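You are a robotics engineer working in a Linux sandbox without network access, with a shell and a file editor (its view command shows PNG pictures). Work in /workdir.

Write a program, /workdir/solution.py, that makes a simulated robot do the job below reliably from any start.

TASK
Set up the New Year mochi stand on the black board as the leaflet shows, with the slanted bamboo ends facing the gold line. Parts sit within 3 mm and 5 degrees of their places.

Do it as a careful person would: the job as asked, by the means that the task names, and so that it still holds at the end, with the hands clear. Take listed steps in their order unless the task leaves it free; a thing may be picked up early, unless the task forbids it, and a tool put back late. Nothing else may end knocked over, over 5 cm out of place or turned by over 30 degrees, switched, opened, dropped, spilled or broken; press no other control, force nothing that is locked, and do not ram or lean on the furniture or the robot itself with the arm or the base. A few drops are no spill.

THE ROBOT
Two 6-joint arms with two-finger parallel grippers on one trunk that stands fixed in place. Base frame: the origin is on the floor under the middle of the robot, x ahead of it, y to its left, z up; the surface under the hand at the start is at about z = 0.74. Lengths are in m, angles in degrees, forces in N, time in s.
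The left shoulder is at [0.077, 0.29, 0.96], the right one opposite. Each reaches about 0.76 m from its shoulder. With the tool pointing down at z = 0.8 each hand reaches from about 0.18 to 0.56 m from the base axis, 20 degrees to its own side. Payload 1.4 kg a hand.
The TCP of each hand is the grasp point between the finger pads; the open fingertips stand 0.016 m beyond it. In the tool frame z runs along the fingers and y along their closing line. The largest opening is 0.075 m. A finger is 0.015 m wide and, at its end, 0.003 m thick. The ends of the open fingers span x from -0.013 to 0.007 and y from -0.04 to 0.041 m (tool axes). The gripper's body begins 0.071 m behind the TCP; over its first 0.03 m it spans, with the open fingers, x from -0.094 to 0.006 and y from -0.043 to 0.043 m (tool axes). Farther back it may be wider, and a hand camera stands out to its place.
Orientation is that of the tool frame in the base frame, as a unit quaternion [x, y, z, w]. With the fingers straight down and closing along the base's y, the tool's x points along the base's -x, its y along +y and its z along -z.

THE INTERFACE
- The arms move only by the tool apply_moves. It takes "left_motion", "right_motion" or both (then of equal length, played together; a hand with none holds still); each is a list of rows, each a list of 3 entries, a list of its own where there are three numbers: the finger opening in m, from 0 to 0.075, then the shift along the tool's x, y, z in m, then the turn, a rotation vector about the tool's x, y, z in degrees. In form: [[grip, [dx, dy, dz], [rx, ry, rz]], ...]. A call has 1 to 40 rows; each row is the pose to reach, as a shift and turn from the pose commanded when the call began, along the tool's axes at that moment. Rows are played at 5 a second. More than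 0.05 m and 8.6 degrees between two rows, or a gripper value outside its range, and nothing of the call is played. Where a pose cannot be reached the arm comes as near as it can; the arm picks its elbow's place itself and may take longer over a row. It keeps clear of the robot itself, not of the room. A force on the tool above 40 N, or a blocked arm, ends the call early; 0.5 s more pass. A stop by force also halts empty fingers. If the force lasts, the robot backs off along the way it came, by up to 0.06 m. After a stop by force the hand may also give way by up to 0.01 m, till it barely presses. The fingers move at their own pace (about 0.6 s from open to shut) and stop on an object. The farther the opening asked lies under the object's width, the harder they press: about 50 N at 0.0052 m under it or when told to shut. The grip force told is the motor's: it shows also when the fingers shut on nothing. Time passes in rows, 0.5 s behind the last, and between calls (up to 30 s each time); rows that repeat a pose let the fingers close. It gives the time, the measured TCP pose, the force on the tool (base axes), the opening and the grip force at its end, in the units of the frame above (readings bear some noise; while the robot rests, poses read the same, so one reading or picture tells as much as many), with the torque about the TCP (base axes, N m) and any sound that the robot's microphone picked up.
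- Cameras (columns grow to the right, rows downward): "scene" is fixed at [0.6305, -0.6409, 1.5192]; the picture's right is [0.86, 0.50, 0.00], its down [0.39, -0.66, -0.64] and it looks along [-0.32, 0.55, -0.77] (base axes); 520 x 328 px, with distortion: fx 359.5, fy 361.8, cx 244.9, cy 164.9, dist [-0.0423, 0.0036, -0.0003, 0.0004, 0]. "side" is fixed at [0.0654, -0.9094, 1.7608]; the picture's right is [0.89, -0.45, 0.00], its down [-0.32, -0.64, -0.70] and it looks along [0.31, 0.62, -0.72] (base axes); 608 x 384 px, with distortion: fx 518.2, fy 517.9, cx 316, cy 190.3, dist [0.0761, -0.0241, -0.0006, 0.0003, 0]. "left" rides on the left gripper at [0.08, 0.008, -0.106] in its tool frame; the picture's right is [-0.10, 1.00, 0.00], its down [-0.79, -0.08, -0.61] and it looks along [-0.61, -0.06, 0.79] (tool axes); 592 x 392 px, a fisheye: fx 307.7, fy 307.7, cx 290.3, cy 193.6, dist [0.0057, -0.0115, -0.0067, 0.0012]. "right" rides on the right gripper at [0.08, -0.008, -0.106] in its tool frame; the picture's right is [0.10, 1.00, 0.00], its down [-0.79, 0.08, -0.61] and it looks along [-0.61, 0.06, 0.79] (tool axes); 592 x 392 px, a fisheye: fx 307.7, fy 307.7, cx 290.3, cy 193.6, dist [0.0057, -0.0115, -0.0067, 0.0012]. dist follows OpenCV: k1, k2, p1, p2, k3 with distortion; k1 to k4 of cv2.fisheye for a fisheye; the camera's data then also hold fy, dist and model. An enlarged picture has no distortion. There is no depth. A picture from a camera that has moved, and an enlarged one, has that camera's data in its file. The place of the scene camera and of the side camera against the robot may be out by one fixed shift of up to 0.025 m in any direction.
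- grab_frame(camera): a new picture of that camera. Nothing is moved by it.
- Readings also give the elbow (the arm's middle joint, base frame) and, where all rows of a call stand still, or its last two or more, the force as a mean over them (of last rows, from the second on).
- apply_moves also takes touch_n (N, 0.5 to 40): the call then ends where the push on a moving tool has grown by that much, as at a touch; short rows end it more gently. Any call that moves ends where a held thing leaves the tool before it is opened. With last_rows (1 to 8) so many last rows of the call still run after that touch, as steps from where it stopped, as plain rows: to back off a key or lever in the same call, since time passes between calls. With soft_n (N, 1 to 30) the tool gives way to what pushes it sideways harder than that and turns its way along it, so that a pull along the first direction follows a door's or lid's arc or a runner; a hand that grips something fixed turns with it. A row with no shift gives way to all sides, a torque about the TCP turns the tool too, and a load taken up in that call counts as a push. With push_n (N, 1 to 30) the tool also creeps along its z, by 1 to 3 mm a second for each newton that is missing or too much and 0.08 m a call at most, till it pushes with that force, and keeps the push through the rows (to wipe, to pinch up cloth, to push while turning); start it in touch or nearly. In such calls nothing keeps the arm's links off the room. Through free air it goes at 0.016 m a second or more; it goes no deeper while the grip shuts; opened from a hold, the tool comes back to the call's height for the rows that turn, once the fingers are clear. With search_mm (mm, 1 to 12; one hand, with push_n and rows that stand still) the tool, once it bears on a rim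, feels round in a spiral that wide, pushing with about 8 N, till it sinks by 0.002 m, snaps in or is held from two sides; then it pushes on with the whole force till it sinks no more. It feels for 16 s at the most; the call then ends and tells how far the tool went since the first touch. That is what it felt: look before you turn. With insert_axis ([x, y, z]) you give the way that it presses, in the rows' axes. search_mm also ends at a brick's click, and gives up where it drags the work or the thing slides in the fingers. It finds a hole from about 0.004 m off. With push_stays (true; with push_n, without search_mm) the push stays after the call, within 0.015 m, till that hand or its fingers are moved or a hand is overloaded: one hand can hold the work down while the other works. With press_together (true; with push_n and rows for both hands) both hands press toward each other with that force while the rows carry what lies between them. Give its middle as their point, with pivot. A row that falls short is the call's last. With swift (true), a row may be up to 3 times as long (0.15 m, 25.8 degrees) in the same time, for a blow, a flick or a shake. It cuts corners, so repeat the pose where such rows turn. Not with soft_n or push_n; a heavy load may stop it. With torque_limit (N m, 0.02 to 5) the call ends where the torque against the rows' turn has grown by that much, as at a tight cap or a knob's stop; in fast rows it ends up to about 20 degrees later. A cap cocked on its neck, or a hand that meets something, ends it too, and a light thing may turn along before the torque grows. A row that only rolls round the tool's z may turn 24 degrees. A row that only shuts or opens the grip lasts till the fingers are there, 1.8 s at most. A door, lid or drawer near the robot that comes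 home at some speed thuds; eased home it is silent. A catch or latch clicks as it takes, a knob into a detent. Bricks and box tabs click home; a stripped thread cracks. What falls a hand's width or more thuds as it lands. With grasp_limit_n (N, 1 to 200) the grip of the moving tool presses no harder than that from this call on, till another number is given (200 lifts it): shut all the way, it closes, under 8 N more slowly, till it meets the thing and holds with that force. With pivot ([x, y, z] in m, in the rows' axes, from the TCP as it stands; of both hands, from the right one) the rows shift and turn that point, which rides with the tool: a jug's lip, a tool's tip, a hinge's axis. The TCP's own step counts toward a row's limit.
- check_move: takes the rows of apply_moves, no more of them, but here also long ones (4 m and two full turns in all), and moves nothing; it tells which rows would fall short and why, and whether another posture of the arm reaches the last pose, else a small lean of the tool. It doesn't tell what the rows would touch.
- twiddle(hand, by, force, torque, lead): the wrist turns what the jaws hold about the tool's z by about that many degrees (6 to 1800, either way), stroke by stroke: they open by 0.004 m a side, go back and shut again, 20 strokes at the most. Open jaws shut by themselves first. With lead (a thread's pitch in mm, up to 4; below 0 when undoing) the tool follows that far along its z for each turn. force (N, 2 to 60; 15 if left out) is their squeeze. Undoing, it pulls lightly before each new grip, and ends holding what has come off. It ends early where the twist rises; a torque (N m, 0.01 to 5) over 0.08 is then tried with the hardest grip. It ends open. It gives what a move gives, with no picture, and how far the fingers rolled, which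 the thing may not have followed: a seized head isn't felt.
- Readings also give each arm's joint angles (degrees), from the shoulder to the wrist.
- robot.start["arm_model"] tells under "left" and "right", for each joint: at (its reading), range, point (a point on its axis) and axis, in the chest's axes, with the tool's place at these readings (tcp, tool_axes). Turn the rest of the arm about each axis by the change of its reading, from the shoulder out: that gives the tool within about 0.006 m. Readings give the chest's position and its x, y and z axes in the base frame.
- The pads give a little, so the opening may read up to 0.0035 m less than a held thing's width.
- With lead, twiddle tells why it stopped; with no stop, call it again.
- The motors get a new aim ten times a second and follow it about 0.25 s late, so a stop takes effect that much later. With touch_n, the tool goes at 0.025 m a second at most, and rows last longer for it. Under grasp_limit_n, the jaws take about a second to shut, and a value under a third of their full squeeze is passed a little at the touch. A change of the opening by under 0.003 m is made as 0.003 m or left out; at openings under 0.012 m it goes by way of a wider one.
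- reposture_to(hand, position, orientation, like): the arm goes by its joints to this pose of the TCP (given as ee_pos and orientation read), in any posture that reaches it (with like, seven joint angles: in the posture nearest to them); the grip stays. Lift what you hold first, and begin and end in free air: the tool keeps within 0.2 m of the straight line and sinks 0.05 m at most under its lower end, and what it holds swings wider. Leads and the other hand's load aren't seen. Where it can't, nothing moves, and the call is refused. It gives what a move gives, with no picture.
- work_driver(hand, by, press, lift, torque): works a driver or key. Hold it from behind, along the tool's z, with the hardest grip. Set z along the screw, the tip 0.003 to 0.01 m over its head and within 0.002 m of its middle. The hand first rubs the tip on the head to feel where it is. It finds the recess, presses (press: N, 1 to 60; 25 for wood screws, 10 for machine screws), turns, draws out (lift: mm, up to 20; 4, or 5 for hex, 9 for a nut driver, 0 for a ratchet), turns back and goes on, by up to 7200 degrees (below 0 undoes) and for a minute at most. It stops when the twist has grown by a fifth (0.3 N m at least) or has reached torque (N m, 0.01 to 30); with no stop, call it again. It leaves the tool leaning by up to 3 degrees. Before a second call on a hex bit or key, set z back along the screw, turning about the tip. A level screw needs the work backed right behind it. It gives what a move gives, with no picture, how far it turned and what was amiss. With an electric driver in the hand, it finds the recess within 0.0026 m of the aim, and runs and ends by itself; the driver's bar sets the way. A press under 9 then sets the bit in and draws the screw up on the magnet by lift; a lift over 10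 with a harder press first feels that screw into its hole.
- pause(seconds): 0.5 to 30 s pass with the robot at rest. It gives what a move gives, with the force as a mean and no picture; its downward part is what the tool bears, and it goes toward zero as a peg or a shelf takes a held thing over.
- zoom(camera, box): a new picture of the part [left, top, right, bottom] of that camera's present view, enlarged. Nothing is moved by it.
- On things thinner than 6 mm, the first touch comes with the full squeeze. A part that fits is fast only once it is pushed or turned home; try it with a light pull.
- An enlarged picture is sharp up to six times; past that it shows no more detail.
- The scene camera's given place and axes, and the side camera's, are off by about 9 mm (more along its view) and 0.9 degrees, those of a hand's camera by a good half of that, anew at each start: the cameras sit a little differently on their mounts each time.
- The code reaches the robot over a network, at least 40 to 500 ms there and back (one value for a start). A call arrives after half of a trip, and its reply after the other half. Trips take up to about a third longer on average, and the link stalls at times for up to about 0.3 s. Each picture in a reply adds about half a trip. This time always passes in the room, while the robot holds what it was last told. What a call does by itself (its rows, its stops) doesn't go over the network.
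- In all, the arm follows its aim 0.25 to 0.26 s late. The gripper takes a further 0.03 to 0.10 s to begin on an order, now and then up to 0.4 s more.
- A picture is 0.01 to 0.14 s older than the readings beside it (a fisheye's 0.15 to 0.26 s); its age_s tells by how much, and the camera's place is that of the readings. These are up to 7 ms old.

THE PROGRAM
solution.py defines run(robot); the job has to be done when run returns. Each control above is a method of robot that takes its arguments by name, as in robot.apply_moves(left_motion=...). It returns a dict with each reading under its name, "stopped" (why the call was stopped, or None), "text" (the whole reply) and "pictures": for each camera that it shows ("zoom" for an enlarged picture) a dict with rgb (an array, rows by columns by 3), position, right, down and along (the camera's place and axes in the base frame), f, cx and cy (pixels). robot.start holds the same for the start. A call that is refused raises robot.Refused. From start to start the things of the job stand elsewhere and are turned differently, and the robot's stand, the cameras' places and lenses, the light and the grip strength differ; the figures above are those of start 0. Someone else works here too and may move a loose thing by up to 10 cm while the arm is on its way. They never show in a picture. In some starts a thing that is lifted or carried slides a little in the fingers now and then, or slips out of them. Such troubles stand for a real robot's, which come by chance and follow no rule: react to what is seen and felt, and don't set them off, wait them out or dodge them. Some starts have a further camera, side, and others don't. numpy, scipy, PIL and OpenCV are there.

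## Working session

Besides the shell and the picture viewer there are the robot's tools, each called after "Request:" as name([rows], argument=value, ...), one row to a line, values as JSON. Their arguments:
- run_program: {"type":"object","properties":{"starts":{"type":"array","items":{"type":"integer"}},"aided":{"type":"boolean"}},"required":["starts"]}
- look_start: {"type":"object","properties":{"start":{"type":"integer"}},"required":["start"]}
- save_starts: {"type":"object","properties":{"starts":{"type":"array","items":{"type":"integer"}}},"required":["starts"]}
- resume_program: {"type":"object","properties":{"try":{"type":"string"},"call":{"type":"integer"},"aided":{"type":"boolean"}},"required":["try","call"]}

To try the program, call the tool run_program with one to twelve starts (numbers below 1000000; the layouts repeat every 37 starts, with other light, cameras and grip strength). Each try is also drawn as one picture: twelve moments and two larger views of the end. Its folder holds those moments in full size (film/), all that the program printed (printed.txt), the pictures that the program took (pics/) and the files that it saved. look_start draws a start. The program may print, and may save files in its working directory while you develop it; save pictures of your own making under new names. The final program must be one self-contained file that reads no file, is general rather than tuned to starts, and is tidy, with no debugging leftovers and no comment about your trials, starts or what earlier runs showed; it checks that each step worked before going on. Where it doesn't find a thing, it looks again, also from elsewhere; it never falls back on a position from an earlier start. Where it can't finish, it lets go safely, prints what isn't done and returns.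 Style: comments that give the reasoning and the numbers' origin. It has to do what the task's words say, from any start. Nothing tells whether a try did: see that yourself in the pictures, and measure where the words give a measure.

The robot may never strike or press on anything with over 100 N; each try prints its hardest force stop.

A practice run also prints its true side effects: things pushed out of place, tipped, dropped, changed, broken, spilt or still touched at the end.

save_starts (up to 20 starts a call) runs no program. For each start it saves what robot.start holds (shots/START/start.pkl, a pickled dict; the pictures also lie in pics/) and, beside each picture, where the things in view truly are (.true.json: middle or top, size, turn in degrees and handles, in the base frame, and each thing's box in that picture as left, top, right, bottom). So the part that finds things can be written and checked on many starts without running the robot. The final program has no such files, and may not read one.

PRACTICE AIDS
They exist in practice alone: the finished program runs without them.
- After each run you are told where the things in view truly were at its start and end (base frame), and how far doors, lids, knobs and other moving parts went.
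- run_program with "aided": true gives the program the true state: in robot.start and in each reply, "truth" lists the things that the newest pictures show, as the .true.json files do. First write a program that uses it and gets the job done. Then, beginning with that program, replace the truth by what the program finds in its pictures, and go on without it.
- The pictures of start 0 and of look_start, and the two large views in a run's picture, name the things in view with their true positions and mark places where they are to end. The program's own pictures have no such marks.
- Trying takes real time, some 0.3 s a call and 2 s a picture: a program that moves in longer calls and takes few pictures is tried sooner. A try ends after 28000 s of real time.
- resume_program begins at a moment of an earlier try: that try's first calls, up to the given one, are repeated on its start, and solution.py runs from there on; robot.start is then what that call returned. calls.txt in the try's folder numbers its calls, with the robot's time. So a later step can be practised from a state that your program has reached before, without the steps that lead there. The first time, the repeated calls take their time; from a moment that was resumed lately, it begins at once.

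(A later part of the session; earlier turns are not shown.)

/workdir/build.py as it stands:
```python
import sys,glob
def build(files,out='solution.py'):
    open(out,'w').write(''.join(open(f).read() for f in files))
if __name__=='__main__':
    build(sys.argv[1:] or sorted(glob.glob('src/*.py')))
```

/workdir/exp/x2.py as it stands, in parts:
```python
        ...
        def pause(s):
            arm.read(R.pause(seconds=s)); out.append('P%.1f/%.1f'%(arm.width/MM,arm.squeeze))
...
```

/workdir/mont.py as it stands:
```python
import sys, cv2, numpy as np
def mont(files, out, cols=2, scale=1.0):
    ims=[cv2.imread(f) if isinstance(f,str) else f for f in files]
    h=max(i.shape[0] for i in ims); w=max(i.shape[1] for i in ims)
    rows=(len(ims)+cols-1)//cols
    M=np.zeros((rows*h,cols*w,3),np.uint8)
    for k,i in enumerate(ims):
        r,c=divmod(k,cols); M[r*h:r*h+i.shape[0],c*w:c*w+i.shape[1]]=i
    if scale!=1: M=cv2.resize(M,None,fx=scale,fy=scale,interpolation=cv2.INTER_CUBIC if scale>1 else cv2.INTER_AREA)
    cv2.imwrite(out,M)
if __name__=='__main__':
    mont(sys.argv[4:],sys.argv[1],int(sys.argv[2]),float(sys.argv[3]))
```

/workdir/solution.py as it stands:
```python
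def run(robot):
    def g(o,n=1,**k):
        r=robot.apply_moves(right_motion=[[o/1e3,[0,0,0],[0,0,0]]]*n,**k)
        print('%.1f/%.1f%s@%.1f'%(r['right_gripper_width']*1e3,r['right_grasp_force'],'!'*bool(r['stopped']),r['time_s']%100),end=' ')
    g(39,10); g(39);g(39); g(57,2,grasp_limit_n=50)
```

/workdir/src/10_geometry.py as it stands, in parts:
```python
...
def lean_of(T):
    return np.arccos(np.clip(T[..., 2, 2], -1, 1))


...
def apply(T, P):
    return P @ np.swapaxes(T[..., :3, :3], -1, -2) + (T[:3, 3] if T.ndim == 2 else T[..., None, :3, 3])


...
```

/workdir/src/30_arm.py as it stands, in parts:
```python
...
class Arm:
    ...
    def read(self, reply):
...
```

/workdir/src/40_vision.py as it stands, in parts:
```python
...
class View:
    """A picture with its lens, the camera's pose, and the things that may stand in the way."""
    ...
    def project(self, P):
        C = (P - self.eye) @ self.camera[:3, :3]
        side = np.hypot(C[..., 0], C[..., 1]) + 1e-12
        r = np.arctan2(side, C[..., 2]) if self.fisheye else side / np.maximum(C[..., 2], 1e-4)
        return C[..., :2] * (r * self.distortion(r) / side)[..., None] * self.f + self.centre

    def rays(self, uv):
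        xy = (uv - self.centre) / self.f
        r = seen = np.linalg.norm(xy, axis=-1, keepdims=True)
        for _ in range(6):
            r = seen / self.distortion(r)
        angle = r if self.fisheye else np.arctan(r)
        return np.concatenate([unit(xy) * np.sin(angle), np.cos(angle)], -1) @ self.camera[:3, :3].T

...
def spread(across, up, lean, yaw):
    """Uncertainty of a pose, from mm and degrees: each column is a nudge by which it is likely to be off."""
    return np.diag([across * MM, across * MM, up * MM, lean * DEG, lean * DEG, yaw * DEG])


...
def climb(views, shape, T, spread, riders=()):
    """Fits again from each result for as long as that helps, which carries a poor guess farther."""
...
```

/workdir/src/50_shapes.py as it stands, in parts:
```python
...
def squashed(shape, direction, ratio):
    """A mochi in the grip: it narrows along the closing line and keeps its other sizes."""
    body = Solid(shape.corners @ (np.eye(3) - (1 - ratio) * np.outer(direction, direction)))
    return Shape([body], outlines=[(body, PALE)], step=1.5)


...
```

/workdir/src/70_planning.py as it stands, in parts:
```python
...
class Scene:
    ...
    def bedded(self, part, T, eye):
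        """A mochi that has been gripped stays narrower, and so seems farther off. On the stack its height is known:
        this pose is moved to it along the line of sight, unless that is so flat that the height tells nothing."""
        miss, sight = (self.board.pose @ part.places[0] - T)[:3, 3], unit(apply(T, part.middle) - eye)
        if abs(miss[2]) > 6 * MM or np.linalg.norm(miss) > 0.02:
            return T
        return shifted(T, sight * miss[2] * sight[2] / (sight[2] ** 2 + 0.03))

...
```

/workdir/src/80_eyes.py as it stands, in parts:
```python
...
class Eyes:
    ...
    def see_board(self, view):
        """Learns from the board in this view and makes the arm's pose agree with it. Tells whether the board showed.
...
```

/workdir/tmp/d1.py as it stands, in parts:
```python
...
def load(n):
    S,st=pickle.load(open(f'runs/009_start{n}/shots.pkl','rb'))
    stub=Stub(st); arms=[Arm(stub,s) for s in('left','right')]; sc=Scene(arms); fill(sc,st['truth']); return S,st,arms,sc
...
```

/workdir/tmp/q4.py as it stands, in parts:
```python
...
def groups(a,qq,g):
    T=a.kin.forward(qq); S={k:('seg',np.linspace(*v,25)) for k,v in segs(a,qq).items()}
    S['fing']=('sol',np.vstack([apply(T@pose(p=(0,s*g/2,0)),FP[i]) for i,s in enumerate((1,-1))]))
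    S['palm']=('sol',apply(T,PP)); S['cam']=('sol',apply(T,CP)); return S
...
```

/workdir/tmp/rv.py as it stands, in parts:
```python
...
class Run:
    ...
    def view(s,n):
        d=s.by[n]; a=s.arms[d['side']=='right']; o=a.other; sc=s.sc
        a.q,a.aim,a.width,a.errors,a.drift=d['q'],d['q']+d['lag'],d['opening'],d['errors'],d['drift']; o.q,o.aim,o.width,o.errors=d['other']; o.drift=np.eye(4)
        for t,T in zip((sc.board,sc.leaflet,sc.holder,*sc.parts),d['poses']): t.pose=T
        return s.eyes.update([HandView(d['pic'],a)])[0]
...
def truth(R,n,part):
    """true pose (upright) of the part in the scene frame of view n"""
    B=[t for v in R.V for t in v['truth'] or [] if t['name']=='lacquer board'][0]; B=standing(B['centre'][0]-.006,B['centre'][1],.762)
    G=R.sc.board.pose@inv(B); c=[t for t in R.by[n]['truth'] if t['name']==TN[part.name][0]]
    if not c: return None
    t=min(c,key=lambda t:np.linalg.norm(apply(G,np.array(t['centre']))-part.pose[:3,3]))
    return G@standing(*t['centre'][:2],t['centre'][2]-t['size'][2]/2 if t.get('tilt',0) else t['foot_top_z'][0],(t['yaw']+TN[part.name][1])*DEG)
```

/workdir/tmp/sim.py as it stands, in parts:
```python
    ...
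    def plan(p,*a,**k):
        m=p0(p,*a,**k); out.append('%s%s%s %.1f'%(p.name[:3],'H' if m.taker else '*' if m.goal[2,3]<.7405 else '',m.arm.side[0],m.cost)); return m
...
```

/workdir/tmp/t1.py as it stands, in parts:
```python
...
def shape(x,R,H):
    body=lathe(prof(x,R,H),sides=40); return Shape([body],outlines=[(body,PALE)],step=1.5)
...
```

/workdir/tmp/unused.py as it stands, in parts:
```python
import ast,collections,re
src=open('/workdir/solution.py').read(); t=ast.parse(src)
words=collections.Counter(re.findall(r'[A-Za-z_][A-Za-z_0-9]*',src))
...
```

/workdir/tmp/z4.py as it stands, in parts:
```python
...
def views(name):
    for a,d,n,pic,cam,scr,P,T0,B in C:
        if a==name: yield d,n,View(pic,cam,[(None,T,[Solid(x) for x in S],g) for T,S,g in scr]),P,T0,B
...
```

```bash
cd /workdir; cat > tmp/k2.py <<'E'
import pickle,sys,cv2,numpy as np
ims=[]
for a in sys.argv[1:]:
    d,ns=a.split(':'); V,st=pickle.load(open(__import__('glob').glob('runs/'+d.replace('_','_start'))[0]+'/views.pkl','rb'))
    for n in ns.split(','):
        v=[v for v in V if v['n']==int(n)][0]; im=cv2.resize(np.asarray(v['pic']['rgb']),(380,380),interpolation=cv2.INTER_AREA); cv2.putText(im,d+' '+n,(5,15),0,.5,(255,255,0)); ims.append(im)
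while len(ims)%4: ims.append(0*ims[0])
cv2.imwrite('tmp/a.png',np.vstack([np.hstack(ims[i:i+4]) for i in range(0,len(ims),4)])[...,::-1])
E
python3 tmp/k2.py 042_226:78,94,100 050_226:200 050_230:118,119,125,126
```

```text
(no output)
```

View /workdir/tmp/a.png

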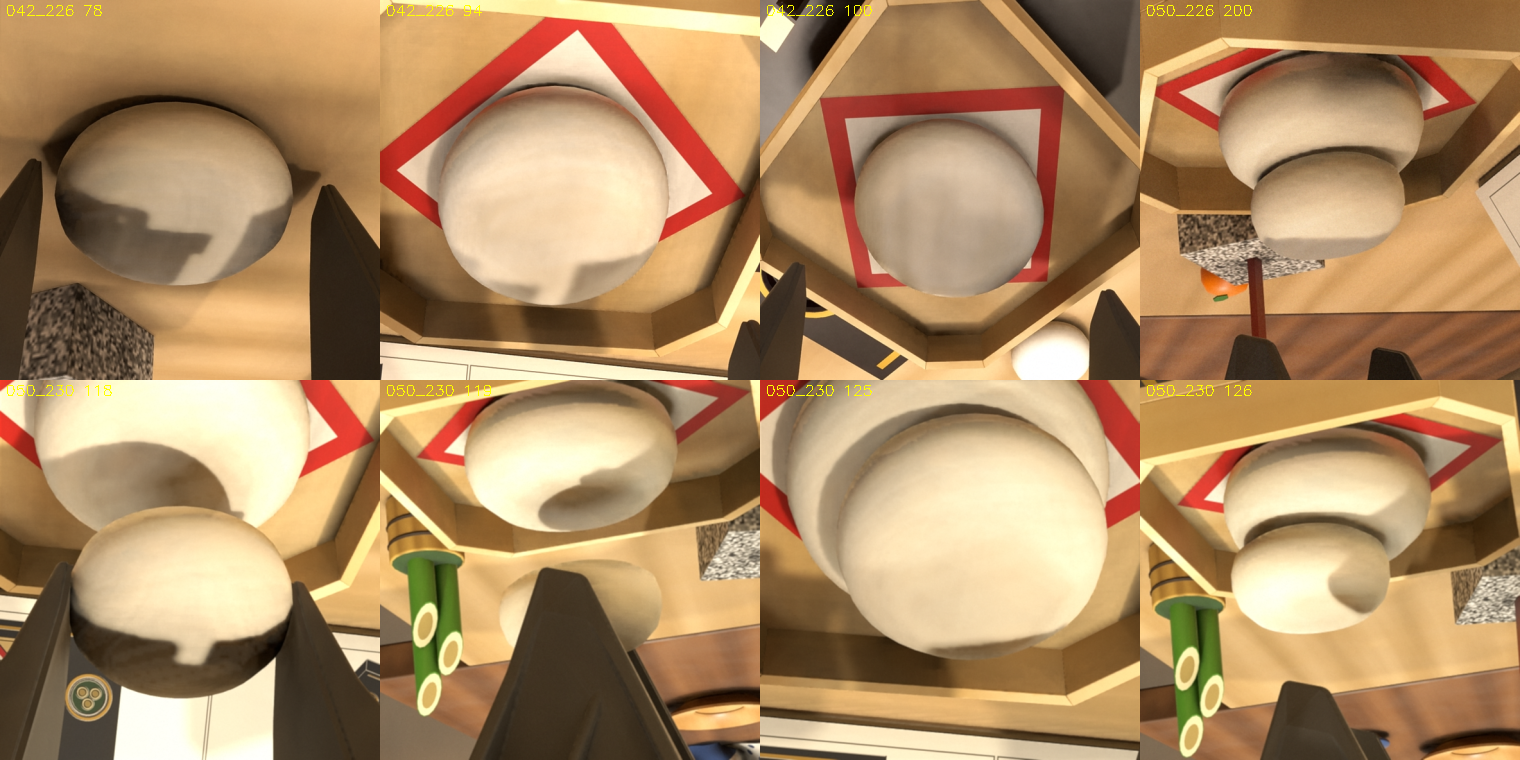

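```bash
cd /workdir; grep '^--- 173 ' runs/050_start226/calls_text.txt; cat > exp/d1.py <<'E'
import numpy as np, cv2
BOX=None
def run(robot):
    def g(o,n=1,quiet=False,**k):
        r=robot.apply_moves(right_motion=[[max(o,0)/1e3,[0,0,0],[0,0,0]]]*n,**k)
        if not quiet: print('%.1f/%.1f%s'%(r['right_gripper_width']*1e3,r['right_grasp_force'],'!'*bool(r['stopped'])),end=' ')
        return r
    def width():
        p=robot.zoom(camera='right',box=BOX)['pictures']['zoom']; im=cv2.GaussianBlur(np.asarray(p['rgb']).astype(np.float32),None,2)
        ratio=(im[...,2]+3)/(im[...,0]+3); h,w=ratio.shape; c=np.median(ratio[h//2-20:h//2+20,w//2-20:w//2+20]); t=np.median(ratio[:30,w//3:2*w//3])
        m=((ratio>(c+t)/2)&(im.sum(2)>170)).astype(np.uint8); m=cv2.morphologyEx(m,cv2.MORPH_OPEN,np.ones((9,9)))
        n,lab,st,_=cv2.connectedComponentsWithStats(m); s=st[lab[h//2,w//2]]
        return s[2]
    g(60,2,True); w0=width(); W=W0
    for lim,depth in METHODS:
        g(W+4,2,True,grasp_limit_n=lim); print('lim',lim,'depth',depth,':',end=' ')
        for d in np.atleast_1d(depth): g(W-1-d,10 if d else 1)
        g(W-1-d,3)
        g(60,5,True,grasp_limit_n=50); W=W0*width()/w0; print('-> W %.1f'%W)
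    robot.pause(seconds=20); print('later W %.1f'%(W0*width()/w0))
E
python3 - <<'E'
import re
box=re.search(r'^--- 173 .*box=(\[.*\])',open('/workdir/runs/050_start226/calls_text.txt').read(),re.M).group(1)
s=open('/workdir/exp/d1.py').read().replace('BOX=None','BOX=%s; W0=44\nMETHODS=[(1,99),(1,99),(1,4),(1,7),(2.5,99),(2.5,7),(2.5,4),(1,99)]'%box)
open('/workdir/solution.py','w').write(s)
E
```

```text
--- 173 zoom camera=right box=[221, 98, 365, 242]
```

Request:
resume_program(try="050_start226", call=174)

```text
start 226: the program ran to its end; ended at 436 s after 44 calls; force stops 0; side effects: none; picture: runs/052_start226/film.png
truly, at the start (base frame, m): wooden pedestal middle [0.339, 0.121, 0.764], turned 131.0 degrees; offering dish middle [0.563, 0.184, 0.753], turned 42.0 degrees; large round mochi middle [0.378, -0.321, 0.751], turned -11.0 degrees; small round mochi middle [0.317, -0.033, 0.749], turned -17.0 degrees; little orange middle [0.487, -0.447, 0.752], turned -113.0 degrees; paper fan middle [0.486, -0.358, 0.827], turned -55.0 degrees; bamboo posy middle [0.436, 0.199, 0.791], turned 154.0 degrees; bamboo posy middle [0.36, -0.456, 0.791], turned -20.0 degrees; thumb nut middle [0.352, 0.535, 0.749], turned 90.0 degrees; wooden pusher middle [0.442, 0.515, 0.768], turned 90.0 degrees; thumb nut middle [0.352, 0.615, 0.749], turned 90.0 degrees; wooden pusher middle [0.442, 0.6, 0.768], turned 90.0 degrees; lacquer board middle [0.458, -0.095, 0.756], turned -90.0 degrees; stone holder middle [0.487, -0.357, 0.757], turned -55.0 degrees; wooden pusher middle [0.522, 0.565, 0.768], turned 90.0 degrees; mochi stand leaflet middle [0.717, -0.127, 0.873], turned -95.0 degrees
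truly, at the end (base frame, m): wooden pedestal middle [0.452, -0.095, 0.786], turned 90.0 degrees; offering dish middle [0.452, -0.095, 0.815], turned 0.0 degrees; large round mochi middle [0.452, -0.095, 0.825], turned 38.0 degrees; small round mochi middle [0.316, -0.032, 0.749], turned -17.0 degrees; little orange middle [0.487, -0.447, 0.752], turned -113.0 degrees; paper fan middle [0.486, -0.358, 0.827], turned -55.0 degrees; bamboo posy middle [0.436, 0.199, 0.791], turned 154.0 degrees; bamboo posy middle [0.36, -0.456, 0.791], turned -20.0 degrees; lacquer board middle [0.458, -0.095, 0.756], turned -90.0 degrees; thumb nut middle [0.352, 0.535, 0.749], turned 90.0 degrees; thumb nut middle [0.352, 0.615, 0.749], turned 90.0 degrees; wooden pusher middle [0.442, 0.515, 0.768], turned 90.0 degrees; wooden pusher middle [0.442, 0.6, 0.768], turned 90.0 degrees; stone holder middle [0.487, -0.357, 0.757], turned -55.0 degrees; wooden pusher middle [0.522, 0.565, 0.768], turned 90.0 degrees; mochi stand leaflet middle [0.717, -0.127, 0.873], turned -95.0 degrees
lim 1 depth 99 : 39.5/1.6 39.5/1.7 -> W 45.1
lim 1 depth 99 : 41.0/0.1 41.0/0.9 -> W 45.0
lim 1 depth 4 : 41.0/1.0 41.0/1.3 -> W 46.6
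lim 1 depth 7 : 42.2/1.3 42.2/1.1 -> W 44.9
lim 2.5 depth 99 : 38.8/2.2 38.8/2.2 -> W 46.5
lim 2.5 depth 7 : 37.6/2.8! 37.6/2.9 -> W 46.3
lim 2.5 depth 4 : 39.1/2.1! 41.8/0.1 -> W 44.7
lim 1 depth 99 : 37.2/2.8 37.2/2.7 -> W 43.8
later W 43.6
```

```bash
cd /workdir; cat > exp/d2.py <<'E'
import numpy as np
from scipy.spatial.transform import Rotation as Ro
def run(robot):
    rng=np.random.default_rng(1); home=robot.start; last=[home]
    def T(r): return Ro.from_quat(r['right_orientation']),np.array(r['right_ee_pos'])
    def g(o,n=1,d=(0,0,0),rv=(0,0,0),**k):
        r=robot.apply_moves(right_motion=[[max(o,0)/1e3,list(map(float,d)),list(map(float,rv))]]*n,**k); last[0]=r
        return '%.1f/%.1f%s'%(r['right_gripper_width']*1e3,r['right_grasp_force'],'!'*bool(r['stopped']))
    R0,p0=T(home); at=[R0,p0]
    g(0,10,grasp_limit_n=1); g(57,2,grasp_limit_n=50)
    for i in range(N):
        if last[0]['stopped'] or stopped[0]: at=list(T(last[0]))
        R=Ro.from_rotvec([0,0,np.radians(rng.uniform(-9,9))])*R0; p=p0+R0.apply([0,rng.uniform(-.0025,.0025),0])
        rv=(at[0].inv()*R).as_rotvec(degrees=True); rv*=min(1,8/np.linalg.norm(rv))
        g(57,2,at[0].inv().apply(p-at[1]),rv); at=[at[0]*Ro.from_rotvec(rv,degrees=True),p]
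        g(48,2,grasp_limit_n=LIM); s=g(TARGET,10); stopped[0]='!' in s; print(s,end=' ')
        g(57,2,grasp_limit_n=50)
    print('\nz',last[0]['right_ee_pos'][2]-p0[2])
stopped=[False]
E
(cat exp/d2.py; echo 'N,LIM,TARGET=36,2.5,39') > solution.py
```

```text
(no output)
```

Request:
resume_program(try="050_start226", call=174)

```text
start 226: the program ran to its end; ended at 610 s after 146 calls; force stops 0; side effects: ny small broken; picture: runs/053_start226/film.png
truly, at the start (base frame, m): wooden pedestal middle [0.339, 0.121, 0.764], turned 131.0 degrees; offering dish middle [0.563, 0.184, 0.753], turned 42.0 degrees; large round mochi middle [0.378, -0.321, 0.751], turned -11.0 degrees; small round mochi middle [0.317, -0.033, 0.749], turned -17.0 degrees; little orange middle [0.487, -0.447, 0.752], turned -113.0 degrees; paper fan middle [0.486, -0.358, 0.827], turned -55.0 degrees; bamboo posy middle [0.436, 0.199, 0.791], turned 154.0 degrees; bamboo posy middle [0.36, -0.456, 0.791], turned -20.0 degrees; thumb nut middle [0.352, 0.535, 0.749], turned 90.0 degrees; wooden pusher middle [0.442, 0.515, 0.768], turned 90.0 degrees; thumb nut middle [0.352, 0.615, 0.749], turned 90.0 degrees; wooden pusher middle [0.442, 0.6, 0.768], turned 90.0 degrees; lacquer board middle [0.458, -0.095, 0.756], turned -90.0 degrees; stone holder middle [0.487, -0.357, 0.757], turned -55.0 degrees; wooden pusher middle [0.522, 0.565, 0.768], turned 90.0 degrees; mochi stand leaflet middle [0.717, -0.127, 0.873], turned -95.0 degrees
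truly, at the end (base frame, m): wooden pedestal middle [0.452, -0.095, 0.786], turned 90.0 degrees; offering dish middle [0.452, -0.095, 0.815], turned 0.0 degrees; large round mochi middle [0.452, -0.095, 0.825], turned 38.0 degrees; small round mochi middle [0.318, -0.033, 0.749], turned -6.0 degrees; little orange middle [0.487, -0.447, 0.752], turned -113.0 degrees; paper fan middle [0.486, -0.358, 0.827], turned -55.0 degrees; bamboo posy middle [0.436, 0.199, 0.791], turned 154.0 degrees; bamboo posy middle [0.36, -0.456, 0.791], turned -20.0 degrees; lacquer board middle [0.458, -0.095, 0.756], turned -90.0 degrees; thumb nut middle [0.352, 0.535, 0.749], turned 90.0 degrees; thumb nut middle [0.352, 0.615, 0.749], turned 90.0 degrees; wooden pusher middle [0.442, 0.515, 0.768], turned 90.0 degrees; wooden pusher middle [0.442, 0.6, 0.768], turned 90.0 degrees; stone holder middle [0.487, -0.357, 0.757], turned -55.0 degrees; wooden pusher middle [0.522, 0.565, 0.768], turned 90.0 degrees; mochi stand leaflet middle [0.717, -0.127, 0.873], turned -95.0 degrees
38.8/1.2! 39.1/0.1! 39.1/0.2! 38.4/0.3 37.6/0.9 37.2/1.6 37.6/1.1 38.0/0.7 38.0/0.9 38.4/0.6 38.4/0.2 37.6/1.8 37.2/1.0 38.4/1.3 37.6/0.8 37.2/1.4 38.4/0.9 36.9/1.5! 37.2/0.8 37.6/1.4 37.2/2.0! 37.6/1.3 37.2/0.9! 37.6/1.3 37.6/1.0 38.0/0.9 37.2/0.9 38.4/0.9 36.9/1.5! 37.2/0.6 37.6/0.8 37.2/1.1 37.6/1.4 37.2/1.3 37.6/1.5 39.5/0.2 
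z 0.0007999999999999119
```

```bash
cd /workdir; (cat exp/d2.py; echo 'N,LIM,TARGET=30,1,0') > solution.py; ls -lt bak | head; grep -l 'broken' runs/*/*.txt 2>/dev/null | head; grep -h -B1 -A6 'dent' bak/*/90_job.py bak/*/30_arm.py | sort -u | grep -i 'dent\|soft' | cut -c1-220; python3 - <<'E'
import re,glob
# all mochi closings in the older runs, by the command that was used
for d in sorted(glob.glob('runs/0[12]*_start*')+glob.glob('runs/03[0-6]_start*')):
    try: log=open(d+'/log.txt').read()
    except Exception: continue
    out=[];on=None
    for l in log.split('\n'):
        m=re.match(r'PLAN (\w+)',l)
        if m: on=m.group(1) if m.group(1) in('large','small') else None
        m=re.match(r'  grip @\d+ t\d+ (\S+) -> (\S+) mm (\S+) N',l)
        if m and on and float(m.group(1))==0: out.append('%s%s/%s'%(on[0],m.group(2),m.group(3)))
    if out: print(d[5:].replace('_start',':'),' '.join(out),end=' | ')
E
```

```text
total 60
drwxr-xr-x 2 agent agent 4096 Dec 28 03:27 src_ctx16
drwxr-xr-x 2 agent agent 4096 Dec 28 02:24 src_ctx15b
drwxr-xr-x 2 agent agent 4096 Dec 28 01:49 src_ctx15
drwxr-xr-x 2 agent agent 4096 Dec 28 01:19 src_ctx14
drwxr-xr-x 2 agent agent 4096 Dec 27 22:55 src_ctx13
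drwxr-xr-x 2 agent agent 4096 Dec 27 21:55 src_ctx12
drwxr-xr-x 2 agent agent 4096 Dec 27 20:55 src_ctx11
drwxr-xr-x 2 agent agent 4096 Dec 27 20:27 src_ctx10
drwxr-xr-x 2 agent agent 4096 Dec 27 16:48 src_ctx9
        """A mochi gives by 2 mm for each newton. Told to shut, the fingers may run 6 mm past their limit and dent it,
    def close_softly(self, arm, width, squeeze):
# A mochi gives by about 2 mm for each newton, so a force limit may let the fingers sink in deep enough to dent it.
# The arm's errors, with what is known of them beforehand (mean, spread). They were identified by
SOFT_GRIP = 0.85
010:19 l47.7/9.2 | 010:9 l51.5/1.7 s36.5/3.1 | 016:0 l51.7/2.5 l51.4/2.5 l51.2/2.2 l51.6/2.2 s38.9/2.2 s37.5/2.6 | 016:16 l50.0/1.9 s37.4/9.7 | 017:1 l49.9/2.9 s39.5/2.2 | 017:16 l51.5/1.0 l49.0/2.6 s37.4/2.6 | 017:18 l49.2/3.4 s37.2/3.6 | 020:1 l51.7/10.4 s37.7/3.4 | 020:16 l49.0/2.5 s37.4/2.0 | 020:18 l49.4/1.7 l48.0/4.2 s35.6/5.0 s37.6/1.1 | 021:0 l51.4/1.7 s36.4/3.1 | 021:18 l47.2/9.3 l52.2/2.0 l51.6/2.1 | 021:2 l50.7/2.4 l50.1/1.8 l49.0/2.4 s40.5/15.7 | 021:3 l50.0/7.6 | 021:4 l58.0/2.9 l49.6/2.7 l50.2/2.0 s37.0/3.3 s36.2/4.0 | 021:5 l52.5/13.2 s38.0/2.3 | 022:18 l49.8/4.5 s38.2/2.2 | 022:2 l50.7/2.2 s42.1/1.9 s37.4/2.3 | 022:3 l49.7/5.8 s38.2/1.7 | 022:4 l50.0/4.8 l51.2/2.1 s37.8/2.6 | 022:5 l51.2/1.9 s38.0/1.7 | 022:6 l51.3/1.5 l49.1/9.6 l49.8/3.1 s39.1/1.6 | 022:7 l51.7/2.2 l50.2/2.3 s39.0/3.6 s39.3/1.9 | 022:8 l49.6/11.9 s40.5/2.4 s36.7/2.8 | 022:9 l51.5/1.1 s37.4/3.3 | 023:0 l51.7/2.0 s37.9/2.5 | 023:16 l49.7/5.9 s37.4/2.8 | 023:18 l49.8/14.2 s37.2/2.6 | 023:2 l50.7/1.4 l51.2/2.1 s49.6/2.4 | 023:3 l49.0/9.6 l50.0/2.5 s35.3/3.7 | 023:5 l49.8/5.3 s35.6/3.8 | 023:8 l50.9/7.7 s41.4/2.0 | 023:9 l50.9/1.6 l51.8/1.8 s36.2/4.5 | 024:1 l51.5/10.1 s41.1/1.8 s36.9/2.9 | 024:10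 l50.5/1.7 s39.2/2.7 s36.6/2.4 s39.1/1.4 | 024:11 l50.4/1.1 | 024:12 l49.9/12.4 s37.4/3.0 | 024:4 l49.8/4.3 s38.0/2.0 s37.8/2.7 | 024:5 l50.5/8.5 s38.0/1.9 | 024:7 l50.4/2.2 s38.5/2.2 s36.4/2.4 s36.9/1.9 | 
```

Request:
resume_program(try="050_start226", call=174)

```text
start 226: the program ran to its end; ended at 574 s after 122 calls; force stops 0; side effects: none; picture: runs/054_start226/film.png
truly, at the start (base frame, m): wooden pedestal middle [0.339, 0.121, 0.764], turned 131.0 degrees; offering dish middle [0.563, 0.184, 0.753], turned 42.0 degrees; large round mochi middle [0.378, -0.321, 0.751], turned -11.0 degrees; small round mochi middle [0.317, -0.033, 0.749], turned -17.0 degrees; little orange middle [0.487, -0.447, 0.752], turned -113.0 degrees; paper fan middle [0.486, -0.358, 0.827], turned -55.0 degrees; bamboo posy middle [0.436, 0.199, 0.791], turned 154.0 degrees; bamboo posy middle [0.36, -0.456, 0.791], turned -20.0 degrees; thumb nut middle [0.352, 0.535, 0.749], turned 90.0 degrees; wooden pusher middle [0.442, 0.515, 0.768], turned 90.0 degrees; thumb nut middle [0.352, 0.615, 0.749], turned 90.0 degrees; wooden pusher middle [0.442, 0.6, 0.768], turned 90.0 degrees; lacquer board middle [0.458, -0.095, 0.756], turned -90.0 degrees; stone holder middle [0.487, -0.357, 0.757], turned -55.0 degrees; wooden pusher middle [0.522, 0.565, 0.768], turned 90.0 degrees; mochi stand leaflet middle [0.717, -0.127, 0.873], turned -95.0 degrees
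truly, at the end (base frame, m): wooden pedestal middle [0.452, -0.095, 0.786], turned 90.0 degrees; offering dish middle [0.452, -0.095, 0.815], turned 0.0 degrees; large round mochi middle [0.452, -0.095, 0.825], turned 38.0 degrees; small round mochi middle [0.305, -0.029, 0.75], turned -28.0 degrees; little orange middle [0.487, -0.447, 0.752], turned -113.0 degrees; paper fan middle [0.486, -0.358, 0.827], turned -55.0 degrees; bamboo posy middle [0.436, 0.199, 0.791], turned 154.0 degrees; bamboo posy middle [0.36, -0.456, 0.791], turned -20.0 degrees; lacquer board middle [0.458, -0.095, 0.756], turned -90.0 degrees; thumb nut middle [0.352, 0.535, 0.749], turned 90.0 degrees; thumb nut middle [0.352, 0.615, 0.749], turned 90.0 degrees; wooden pusher middle [0.442, 0.515, 0.768], turned 90.0 degrees; wooden pusher middle [0.442, 0.6, 0.768], turned 90.0 degrees; stone holder middle [0.487, -0.357, 0.757], turned -55.0 degrees; wooden pusher middle [0.522, 0.565, 0.768], turned 90.0 degrees; mochi stand leaflet middle [0.717, -0.127, 0.873], turned -95.0 degrees
41.0/1.9 40.7/2.1 41.8/0.8 41.0/0.6 36.9/4.1 38.4/3.1 41.0/0.9 36.9/3.8 39.1/1.5 39.5/2.0 41.8/0.4 41.8/1.1 38.0/2.5 39.5/2.2 38.8/3.2 39.9/1.4 41.0/1.4 41.0/1.1 39.1/1.4 38.4/2.8 41.8/0.6 36.9/4.0 36.5/3.6 40.7/0.5 39.9/1.4 39.1/1.4 39.5/1.7 39.1/2.1 37.2/2.8 39.1/0.8 
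z -0.0006000000000000449
```

```bash
cd /workdir; python3 tmp/k1.py runs/03[3-8]_* runs/04[0-2]_* runs/050_* >/dev/null; python3 - <<'E'
import pickle,re,numpy as np,collections
out=collections.defaultdict(list)
import glob
for d in sorted(glob.glob('runs/03[3-8]_*')+glob.glob('runs/04[0-2]_*')+glob.glob('runs/050_*')):
    try: L=open(d+'/log.txt').read().split('\n')
    except Exception: continue
    held=None; seated=None; w=None; plan=None
    for l in L:
        m=re.match(r'PLAN ([\w ]+) @\d+ t\d+ (\w+) cost \S+ (\d+)/\S+ +(held)? *> (\d+)/\S+ goal \[(\S+), (\S+), (\S+)\]',l)
        if m: plan=m.groups(); seated=None
        m=re.match(r'  (await|grip) @\d+ t\d+ (?:\S+ -> )?(\S+) mm (\S+) N',l)
        if m and float(m.group(3))>.5: w=float(m.group(2)),float(m.group(3))
        if 'SEATED' in l: seated=np.array([float(x) for x in re.findall(r'-?\d+\.\d',l)]); continue
        m=re.match(r'  measure (large mochi|small mochi|orange) @(\d+) t\d+ q(\S+) n(\d+) \[(.*?)\] est-truth (\S+) (\S+) z(\S+) yaw (\S+) lean (\S+)/(\S+)',l)
        if m:
            e=np.array([float(m.group(i)) for i in (6,7,8)]); chg=np.array([float(x) for x in m.group(5).replace('|','').split()])
            if seated is not None and held is not None and abs(float(plan[5]))<5 and abs(float(plan[6]))<5 and abs(e).max()<9:
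                disp=(chg[:2]-e[:2])-(seated[:2]-held[0][:2]); drop=seated[2]-held[0][2]+e[2]*0
                out[m.group(1)].append((drop,np.linalg.norm(disp),held[1],w[0],w[1],int(plan[4]),*disp))
            seated=None; held=(e,float(m.group(11)) if m.group(11)!='None' else 0)
for k,v in out.items():
    A=np.array(v); print(k,len(A),'mean disp',A[:,6:].mean(0).round(2))
    for lo,hi in (-9,0),(0,1),(1,2),(2,3),(3,4),(4,9):
        s=A[(A[:,0]>=lo)&(A[:,0]<hi)]
        if len(s): print('   drop %d..%d n%d disp median %.1f  90%% %.1f max %.1f'%(lo,hi,len(s),np.median(s[:,1]),np.percentile(s[:,1],90),s[:,1].max()))
    print('   corr of disp with drop,tilt,width,force,hand tilt',[round(np.corrcoef(A[:,1],A[:,i])[0,1],2) for i in (0,2,3,4,5)])
E
```

```text
large mochi 74 mean disp [0.85 0.01]
   drop -9..0 n32 disp median 1.4  90% 2.2 max 2.8
   drop 0..1 n18 disp median 2.2  90% 3.7 max 3.8
   drop 1..2 n10 disp median 1.7  90% 3.0 max 3.5
   drop 2..3 n10 disp median 1.4  90% 1.9 max 4.6
   drop 3..4 n3 disp median 1.3  90% 2.3 max 2.6
   drop 4..9 n1 disp median 3.8  90% 3.8 max 3.8
   corr of disp with drop,tilt,width,force,hand tilt [np.float64(0.1), np.float64(-0.03), np.float64(-0.0), np.float64(0.16), np.float64(0.16)]
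small mochi 88 mean disp [0.72 0.89]
   drop -9..0 n10 disp median 1.9  90% 3.1 max 3.6
   drop 0..1 n18 disp median 2.3  90% 2.9 max 3.0
   drop 1..2 n17 disp median 1.5  90% 3.2 max 3.5
   drop 2..3 n21 disp median 1.8  90% 4.4 max 4.7
   drop 3..4 n15 disp median 2.6  90% 5.0 max 6.3
   drop 4..9 n7 disp median 2.1  90% 5.8 max 8.3
   corr of disp with drop,tilt,width,force,hand tilt [np.float64(0.22), np.float64(0.03), np.float64(0.28), np.float64(-0.18), np.float64(-0.15)]
orange 65 mean disp [0.3  0.11]
   drop -9..0 n1 disp median 0.6  90% 0.6 max 0.6
   drop 0..1 n10 disp median 1.1  90% 1.6 max 2.4
   drop 1..2 n9 disp median 1.4  90% 1.7 max 2.1
   drop 2..3 n18 disp median 0.7  90% 1.3 max 1.9
   drop 3..4 n14 disp median 0.9  90% 1.7 max 3.0
   drop 4..9 n13 disp median 1.3  90% 2.2 max 2.3
   corr of disp with drop,tilt,width,force,hand tilt [np.float64(0.1), np.float64(0.06), np.float64(-0.1), np.float64(0.06), np.float64(-0.0)]
```

```bash
cd /workdir; python3 build.py; cat > tmp/k3.py <<'E'
import pickle,sys,glob,numpy as np,cv2
sys.path.insert(0,'/workdir')
from solution import *
for d in sys.argv[1:]:
    V,st=pickle.load(open(d+'/views.pkl','rb')); W={}; res={'left':[],'right':[]}
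    for v in V:
        if v['pic']['rgb'].shape[:2]==(392,592): W[v['side']]=v; continue
        w=W[v['side']]
        if np.abs(w['q']-v['q']).max()>1e-3: continue
        A,Z=View(w['pic'],np.eye(4)),View(v['pic'],np.eye(4))
        h,ww=Z.rgb.shape[:2]; c=A.project(Z.rays(np.array([[ww*.12,h*.12],[ww*.88,h*.88]]))).astype(int)
        if (c[1]-c[0]).min()<30: continue
        g=np.mgrid[c[0,0]:c[1,0],c[0,1]:c[1,1]].T.astype(float)
        k=Z.f[0]/A.f[0]; zb=cv2.GaussianBlur(Z.rgb.astype(np.float32).mean(2),None,.7*k)
        a=cv2.GaussianBlur(A.rgb.astype(np.float32).mean(2),None,.4)[c[0,1]:c[1,1],c[0,0]:c[1,0]]
        s=np.zeros(2)
        for _ in range(5):
            f=lambda s:cv2.remap(zb,Z.project(A.rays(g+s)).astype(np.float32),None,cv2.INTER_LINEAR,borderMode=cv2.BORDER_REPLICATE)
            z=f(s); J=np.c_[((f(s+(.3,0))-f(s-(.3,0)))/.6).ravel(),((f(s+(0,.3))-f(s-(0,.3)))/.6).ravel(),z.ravel(),np.ones(z.size)]
            x=np.linalg.lstsq(J,a.ravel(),rcond=None)[0]; s+=x[:2]/x[2]
        res[v['side']].append(np.r_[s,k,c.mean(0)])
    for side,r in res.items():
        r=np.array(r)
        if len(r): print(d,side,len(r),'zoom shows at whole px + ',np.median(r[:,:2],0).round(2),'±',r[:,:2].std(0).round(2),'k',np.median(r[:,2]).round(1))
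print({k:v for k,v in Z.__dict__.items() if k in('f','centre','dist')},Z.rgb.shape)
E
python3 tmp/k3.py runs/050_start223 runs/050_start230 runs/042_start229 runs/041_start162
```

```text
Traceback (most recent call last):
  File "/workdir/tmp/k3.py", line 20, in <module>
    x=np.linalg.lstsq(J,a.ravel(),rcond=None)[0]; s+=x[:2]/x[2]
      ~~~~~~~~~~~~~~~^^^^^^^^^^^^^^^^^^^^^^^^
numpy.linalg.LinAlgError: Incompatible dimensions
```

```bash
cd /workdir; sed -i 's/if (c\[1\]-c\[0\]).min()<30: continue/if (c[1]-c[0]).min()<30 or c.min()<0 or c[1,0]>591 or c[1,1]>391: continue/' tmp/k3.py; python3 tmp/k3.py runs/050_start223 runs/050_start230 runs/042_start229 runs/041_start162
```

```text
runs/050_start223 left 20 zoom shows at whole px +  [0.63 0.46] ± [0.23 0.27] k 5.1
runs/050_start223 right 17 zoom shows at whole px +  [0.41 0.54] ± [0.17 0.33] k 4.0
runs/050_start230 left 27 zoom shows at whole px +  [0.48 0.4 ] ± [0.27 0.42] k 5.3
runs/050_start230 right 51 zoom shows at whole px +  [0.5  0.35] ± [0.25 0.42] k 3.8
runs/042_start229 left 23 zoom shows at whole px +  [0.55 0.42] ± [0.14 0.18] k 2.5
runs/042_start229 right 42 zoom shows at whole px +  [0.44 0.4 ] ± [0.29 0.61] k 2.7
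runs/041_start162 left 22 zoom shows at whole px +  [0.58 0.44] ± [0.32 0.22] k 2.5
runs/041_start162 right 40 zoom shows at whole px +  [0.45 0.45] ± [0.29 0.24] k 2.9
{'f': array([1646., 1646.]), 'centre': array([274.1, 777.9]), 'dist': array([0., 0., 0., 0., 0.])} (592, 592, 3)
```

```bash
cd /workdir; cat tmp/rv.py; cat tmp/snap.py | head -40
```

```text
import sys; sys.path.insert(0,'/workdir/tmp'); sys.path.insert(0,'/workdir')
from dev import *
_SC={}
class Run:
    def __init__(s,name):
        s.V,st=pickle.load(open(f'/workdir/runs/{name}/views.pkl','rb')); s.stub=Stub(st)
        s.arms=[Arm(s.stub,x) for x in('left','right')]; s.sc=Scene(s.arms); s.eyes=Eyes(s.stub,s.sc); s.by={v['n']:v for v in s.V}
    def view(s,n):
        d=s.by[n]; a=s.arms[d['side']=='right']; o=a.other; sc=s.sc
        a.q,a.aim,a.width,a.errors,a.drift=d['q'],d['q']+d['lag'],d['opening'],d['errors'],d['drift']; o.q,o.aim,o.width,o.errors=d['other']; o.drift=np.eye(4)
        for t,T in zip((sc.board,sc.leaflet,sc.holder,*sc.parts),d['poses']): t.pose=T
        return s.eyes.update([HandView(d['pic'],a)])[0]
    def part(s,name): return [p for p in s.sc.parts if p.name==name][0]
    def img(s,n,names=(),scale=1):
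        v=s.view(n); im=draw(v,[(t.shape,t.pose) for t in s.sc.things() if t.name in names],scale,1); cv2.putText(im,str(n),(5,20),0,.6,(0,255,0),2); return im
TN={'pedestal':('wooden pedestal',0),'dish':('offering dish',0),'large mochi':('large round mochi',0),'small mochi':('small round mochi',0),'orange':('little orange',90),'fan':('paper fan',90),'posy':('bamboo posy',90)}
def truth(R,n,part):
    """true pose (upright) of the part in the scene frame of view n"""
    B=[t for v in R.V for t in v['truth'] or [] if t['name']=='lacquer board'][0]; B=standing(B['centre'][0]-.006,B['centre'][1],.762)
    G=R.sc.board.pose@inv(B); c=[t for t in R.by[n]['truth'] if t['name']==TN[part.name][0]]
    if not c: return None
    t=min(c,key=lambda t:np.linalg.norm(apply(G,np.array(t['centre']))-part.pose[:3,3]))
    return G@standing(*t['centre'][:2],t['centre'][2]-t['size'][2]/2 if t.get('tilt',0) else t['foot_top_z'][0],(t['yaw']+TN[part.name][1])*DEG)
from p1 import *
def snap(run,n=None):
    S=pickle.load(open(f'/workdir/runs/{run}/snaps.pkl','rb')); S=S[-1] if n is None else [s for s in S if s['n']==n][0]
    st=pickle.load(open(f'/workdir/runs/{run}/views.pkl','rb'))[1]
    job=Job(Stub(st)); sc=job.scene
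    for a,d in zip(job.arms,S['arms']):
        a.__dict__.update(d); a.load=None if d['load'] is None else sc.parts[d['load']]
    for t,d in zip((sc.board,sc.leaflet,sc.holder,*sc.parts),S['things']): t.__dict__.update(d)
    return job
```

```bash
cd /workdir; export PYTHONPATH=$PYTHONPATH:/workdir/tmp; head -12 dev.py; cat > tmp/k4.py <<'E'
from rv import *
import re,collections
def cases(name):
    R=Run(name); L=open(f'runs/{name}/log.txt').read()
    L=L.split('INSPECT')[0]
    for m in re.finditer(r'  measure (large mochi|small mochi|orange) @(\d+) t\d+ q(\S+) n\d+ \[.*?\] est-truth (\S+) (\S+)',L):
        n=int(m.group(2)); k={'large mochi':5,'small mochi':6,'orange':7}[m.group(1)]; v=R.by.get(n)
        if v is None or np.linalg.norm((v['poses'][k]-v['poses'][0])[:2,3])>.02: continue
        zs=[n-1,n] if n-1 in R.by and R.by[n-1]['pic']['rgb'].shape[0]!=392 else [n]
        ws=[max(w['n'] for w in R.V if w['n']<z and w['side']==R.by[z]['side'] and w['pic']['rgb'].shape[0]==392) for z in zs]
        yield R,R.part(m.group(1)),zs,ws,any(R.by[z]['hold'] is not None for z in zs),(float(m.group(4)),float(m.group(5)))
def closes(R,part,zs,ws,off):
    R.eyes.calibration.add=lambda *a:None; R.eyes.calibration.solve=lambda b:b
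    for p in R.sc.parts[:2]: p.done=True
    out=[]
    for z,w in zip(zs,ws):
        v=R.view(w); v.centre=v.centre-off
        R.eyes.see_board(v); drift=v.arm.drift
        d=R.by[z]; old=d['drift'],d['errors']; d['drift'],d['errors']=drift,R.by[w]['errors']; out.append(R.view(z)); d['drift'],d['errors']=old
    return out
if __name__=='__main__':
    res=collections.defaultdict(list)
    for name in sys.argv[1:]:
        for R,part,zs,ws,held,e0 in cases(name[5:]):
            for off in 0,.5:
                part.shape=part.free_shape
                h=[R.by[z] for z in zs if R.by[z]['hold'] is not None]
                if h and part.soft: part.shape=squashed(part.free_shape,inv(h[0]['hold'])[:3,1],(h[0]['opening']+2*MM)/np.ptp(part.box[:,0]))
                C=closes(R,part,zs,ws,off); T=truth(R,zs[0],part)
                if T is None: break
                s=spread(2,2,2,3); f=climb(C,part.shape,part.pose,s); f=fit(C,part.shape,f.pose,s/2); P=f.pose
                if part.soft and len(C)==1 and not held: P=R.sc.bedded(part,P,C[0].eye)
                e=(apply(P,part.middle)-apply(T,part.middle))/MM
                if np.abs(e).max()<9: res[part.name,'held' if held else 'free',len(zs),off].append(np.r_[e,f.quality,lean_of(P)/DEG])
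    for k in sorted(res):
        A=np.array(res[k]); print(k,len(A),'mean',A.mean(0).round(2),'sd',A.std(0).round(2),'rms xy %.2f'%np.sqrt((A[:,:2]**2).sum(1).mean()),'qmin %.2f'%A[:,3].min())
E
(timeout 500 python3 tmp/k4.py runs/050_* > tmp/a.txt 2>&1 & timeout 500 python3 tmp/k4.py runs/042_* runs/041_* > tmp/b.txt 2>&1; wait); cat tmp/a.txt; echo; cat tmp/b.txt
```

```text
import pickle,glob,sys,time,json,os
import numpy as np
np.set_printoptions(precision=3,suppress=True,linewidth=200)
from mont import mont
for _f in sorted(glob.glob('/workdir/src/*.py')): exec(compile(open(_f).read(),_f,'exec'))
class Stub:
    Refused=ZeroDivisionError
    def __init__(s,start): s.start=start
def load_start(n): return pickle.load(open(f'/workdir/shots/{n}/start.pkl','rb'))
def draw(view,items,scale=2,rad=1.0):
    im=cv2.resize(np.ascontiguousarray(view.rgb[...,::-1]),None,fx=scale,fy=scale,interpolation=cv2.INTER_CUBIC)
    for shape,T in items:
('large mochi', 'free', 1, 0) 4 mean [ 0.35 -0.2   0.5   0.91  0.72] sd [0.52 0.2  0.01 0.04 0.44] rms xy 0.68 qmin 0.84
('large mochi', 'free', 1, 0.5) 4 mean [ 0.74 -0.47  0.49  0.91  0.81] sd [0.42 0.23 0.01 0.04 0.24] rms xy 0.99 qmin 0.84
('large mochi', 'free', 2, 0) 6 mean [0.37 0.64 0.47 0.66 2.  ] sd [0.62 0.63 0.25 0.07 1.03] rms xy 1.15 qmin 0.58
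('large mochi', 'free', 2, 0.5) 6 mean [ 0.41 -0.    0.02  0.77  1.11] sd [0.28 0.27 0.29 0.09 0.67] rms xy 0.57 qmin 0.67
('large mochi', 'held', 2, 0) 11 mean [0.72 0.61 0.2  0.76 2.26] sd [0.76 0.72 0.42 0.07 1.56] rms xy 1.41 qmin 0.66
('large mochi', 'held', 2, 0.5) 11 mean [ 0.44  0.54 -0.09  0.79  2.24] sd [0.61 0.68 0.35 0.09 1.71] rms xy 1.15 qmin 0.66
('orange', 'free', 1, 0) 4 mean [ 1.06  0.25 -0.16  0.86  0.51] sd [0.36 0.27 0.19 0.04 0.1 ] rms xy 1.18 qmin 0.81
('orange', 'free', 1, 0.5) 4 mean [ 1.11 -0.09 -0.43  0.87  0.56] sd [0.44 0.23 0.18 0.04 0.1 ] rms xy 1.22 qmin 0.82
('orange', 'free', 2, 0) 6 mean [1.08 0.83 0.16 0.74 0.83] sd [0.78 0.65 0.36 0.14 0.38] rms xy 1.70 qmin 0.55
('orange', 'free', 2, 0.5) 6 mean [ 0.84  0.42 -0.82  0.87  0.76] sd [0.81 0.39 1.21 0.13 0.27] rms xy 1.30 qmin 0.60
('orange', 'held', 2, 0) 9 mean [ 0.78  0.78 -0.48  0.82  1.41] sd [0.44 0.5  0.6  0.07 1.15] rms xy 1.29 qmin 0.75
('orange', 'held', 2, 0.5) 9 mean [ 0.7   0.5  -0.76  0.82  1.55] sd [0.29 0.36 0.45 0.08 1.14] rms xy 0.98 qmin 0.73
('small mochi', 'free', 1, 0) 18 mean [-0.21  0.92  0.63  0.87  2.38] sd [1.02 1.64 0.22 0.07 1.35] rms xy 2.15 qmin 0.68
('small mochi', 'free', 1, 0.5) 18 mean [-0.69  1.14  0.3   0.88  2.33] sd [0.85 2.31 1.41 0.07 1.23] rms xy 2.80 qmin 0.68
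('small mochi', 'free', 2, 0) 11 mean [0.85 0.92 0.19 0.65 2.31] sd [0.55 0.78 0.66 0.09 1.34] rms xy 1.57 qmin 0.49
('small mochi', 'free', 2, 0.5) 11 mean [ 0.63  0.52 -0.47  0.7   2.14] sd [0.69 0.91 0.54 0.08 1.19] rms xy 1.40 qmin 0.51
('small mochi', 'held', 2, 0) 18 mean [ 1.37  1.24 -0.05  0.77  1.86] sd [0.82 0.83 0.89 0.09 1.07] rms xy 2.18 qmin 0.66
('small mochi', 'held', 2, 0.5) 18 mean [ 0.91  0.76 -0.09  0.82  1.88] sd [0.4  0.71 0.69 0.08 1.09] rms xy 1.44 qmin 0.64

('large mochi', 'free', 1, 0) 33 mean [0.12 0.56 0.43 0.89 3.21] sd [0.68 0.74 0.1  0.07 3.73] rms xy 1.16 qmin 0.69
('large mochi', 'free', 1, 0.5) 33 mean [-0.18  0.18  0.42  0.9   3.24] sd [0.75 0.69 0.09 0.06 3.6 ] rms xy 1.05 qmin 0.71
('large mochi', 'held', 1, 0) 38 mean [ 1.35  0.45 -0.08  0.93  1.41] sd [1.63 0.72 1.48 0.1  1.98] rms xy 2.28 qmin 0.37
('large mochi', 'held', 1, 0.5) 38 mean [ 1.2   0.28 -0.21  0.92  1.39] sd [1.81 0.58 1.74 0.11 1.58] rms xy 2.26 qmin 0.39
('orange', 'free', 1, 0) 32 mean [ 0.64  0.5  -0.43  0.91  0.57] sd [0.77 0.5  0.37 0.05 0.28] rms xy 1.22 qmin 0.81
('orange', 'free', 1, 0.5) 32 mean [ 0.51  0.34 -0.69  0.91  0.54] sd [0.74 0.45 0.37 0.05 0.25] rms xy 1.06 qmin 0.81
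('orange', 'held', 1, 0) 33 mean [ 0.69  0.37 -0.66  0.86  0.98] sd [0.62 0.82 0.79 0.09 0.54] rms xy 1.29 qmin 0.67
('orange', 'held', 1, 0.5) 33 mean [ 0.65  0.26 -0.9   0.86  0.96] sd [0.62 0.74 0.74 0.09 0.57] rms xy 1.19 qmin 0.68
('small mochi', 'free', 1, 0) 59 mean [-0.47 -0.16  0.78  0.89  1.77] sd [0.71 0.61 0.05 0.04 1.19] rms xy 1.06 qmin 0.79
('small mochi', 'free', 1, 0.5) 59 mean [-0.65 -0.59  0.76  0.89  1.73] sd [0.73 0.76 0.05 0.04 1.06] rms xy 1.37 qmin 0.80
('small mochi', 'held', 1, 0) 33 mean [1.09 0.8  0.12 0.95 1.33] sd [1.29 1.15 0.79 0.04 0.77] rms xy 2.19 qmin 0.87
('small mochi', 'held', 1, 0.5) 33 mean [ 1.17  0.51 -0.12  0.95  1.35] sd [1.25 1.12 0.78 0.04 0.79] rms xy 2.11 qmin 0.87
```

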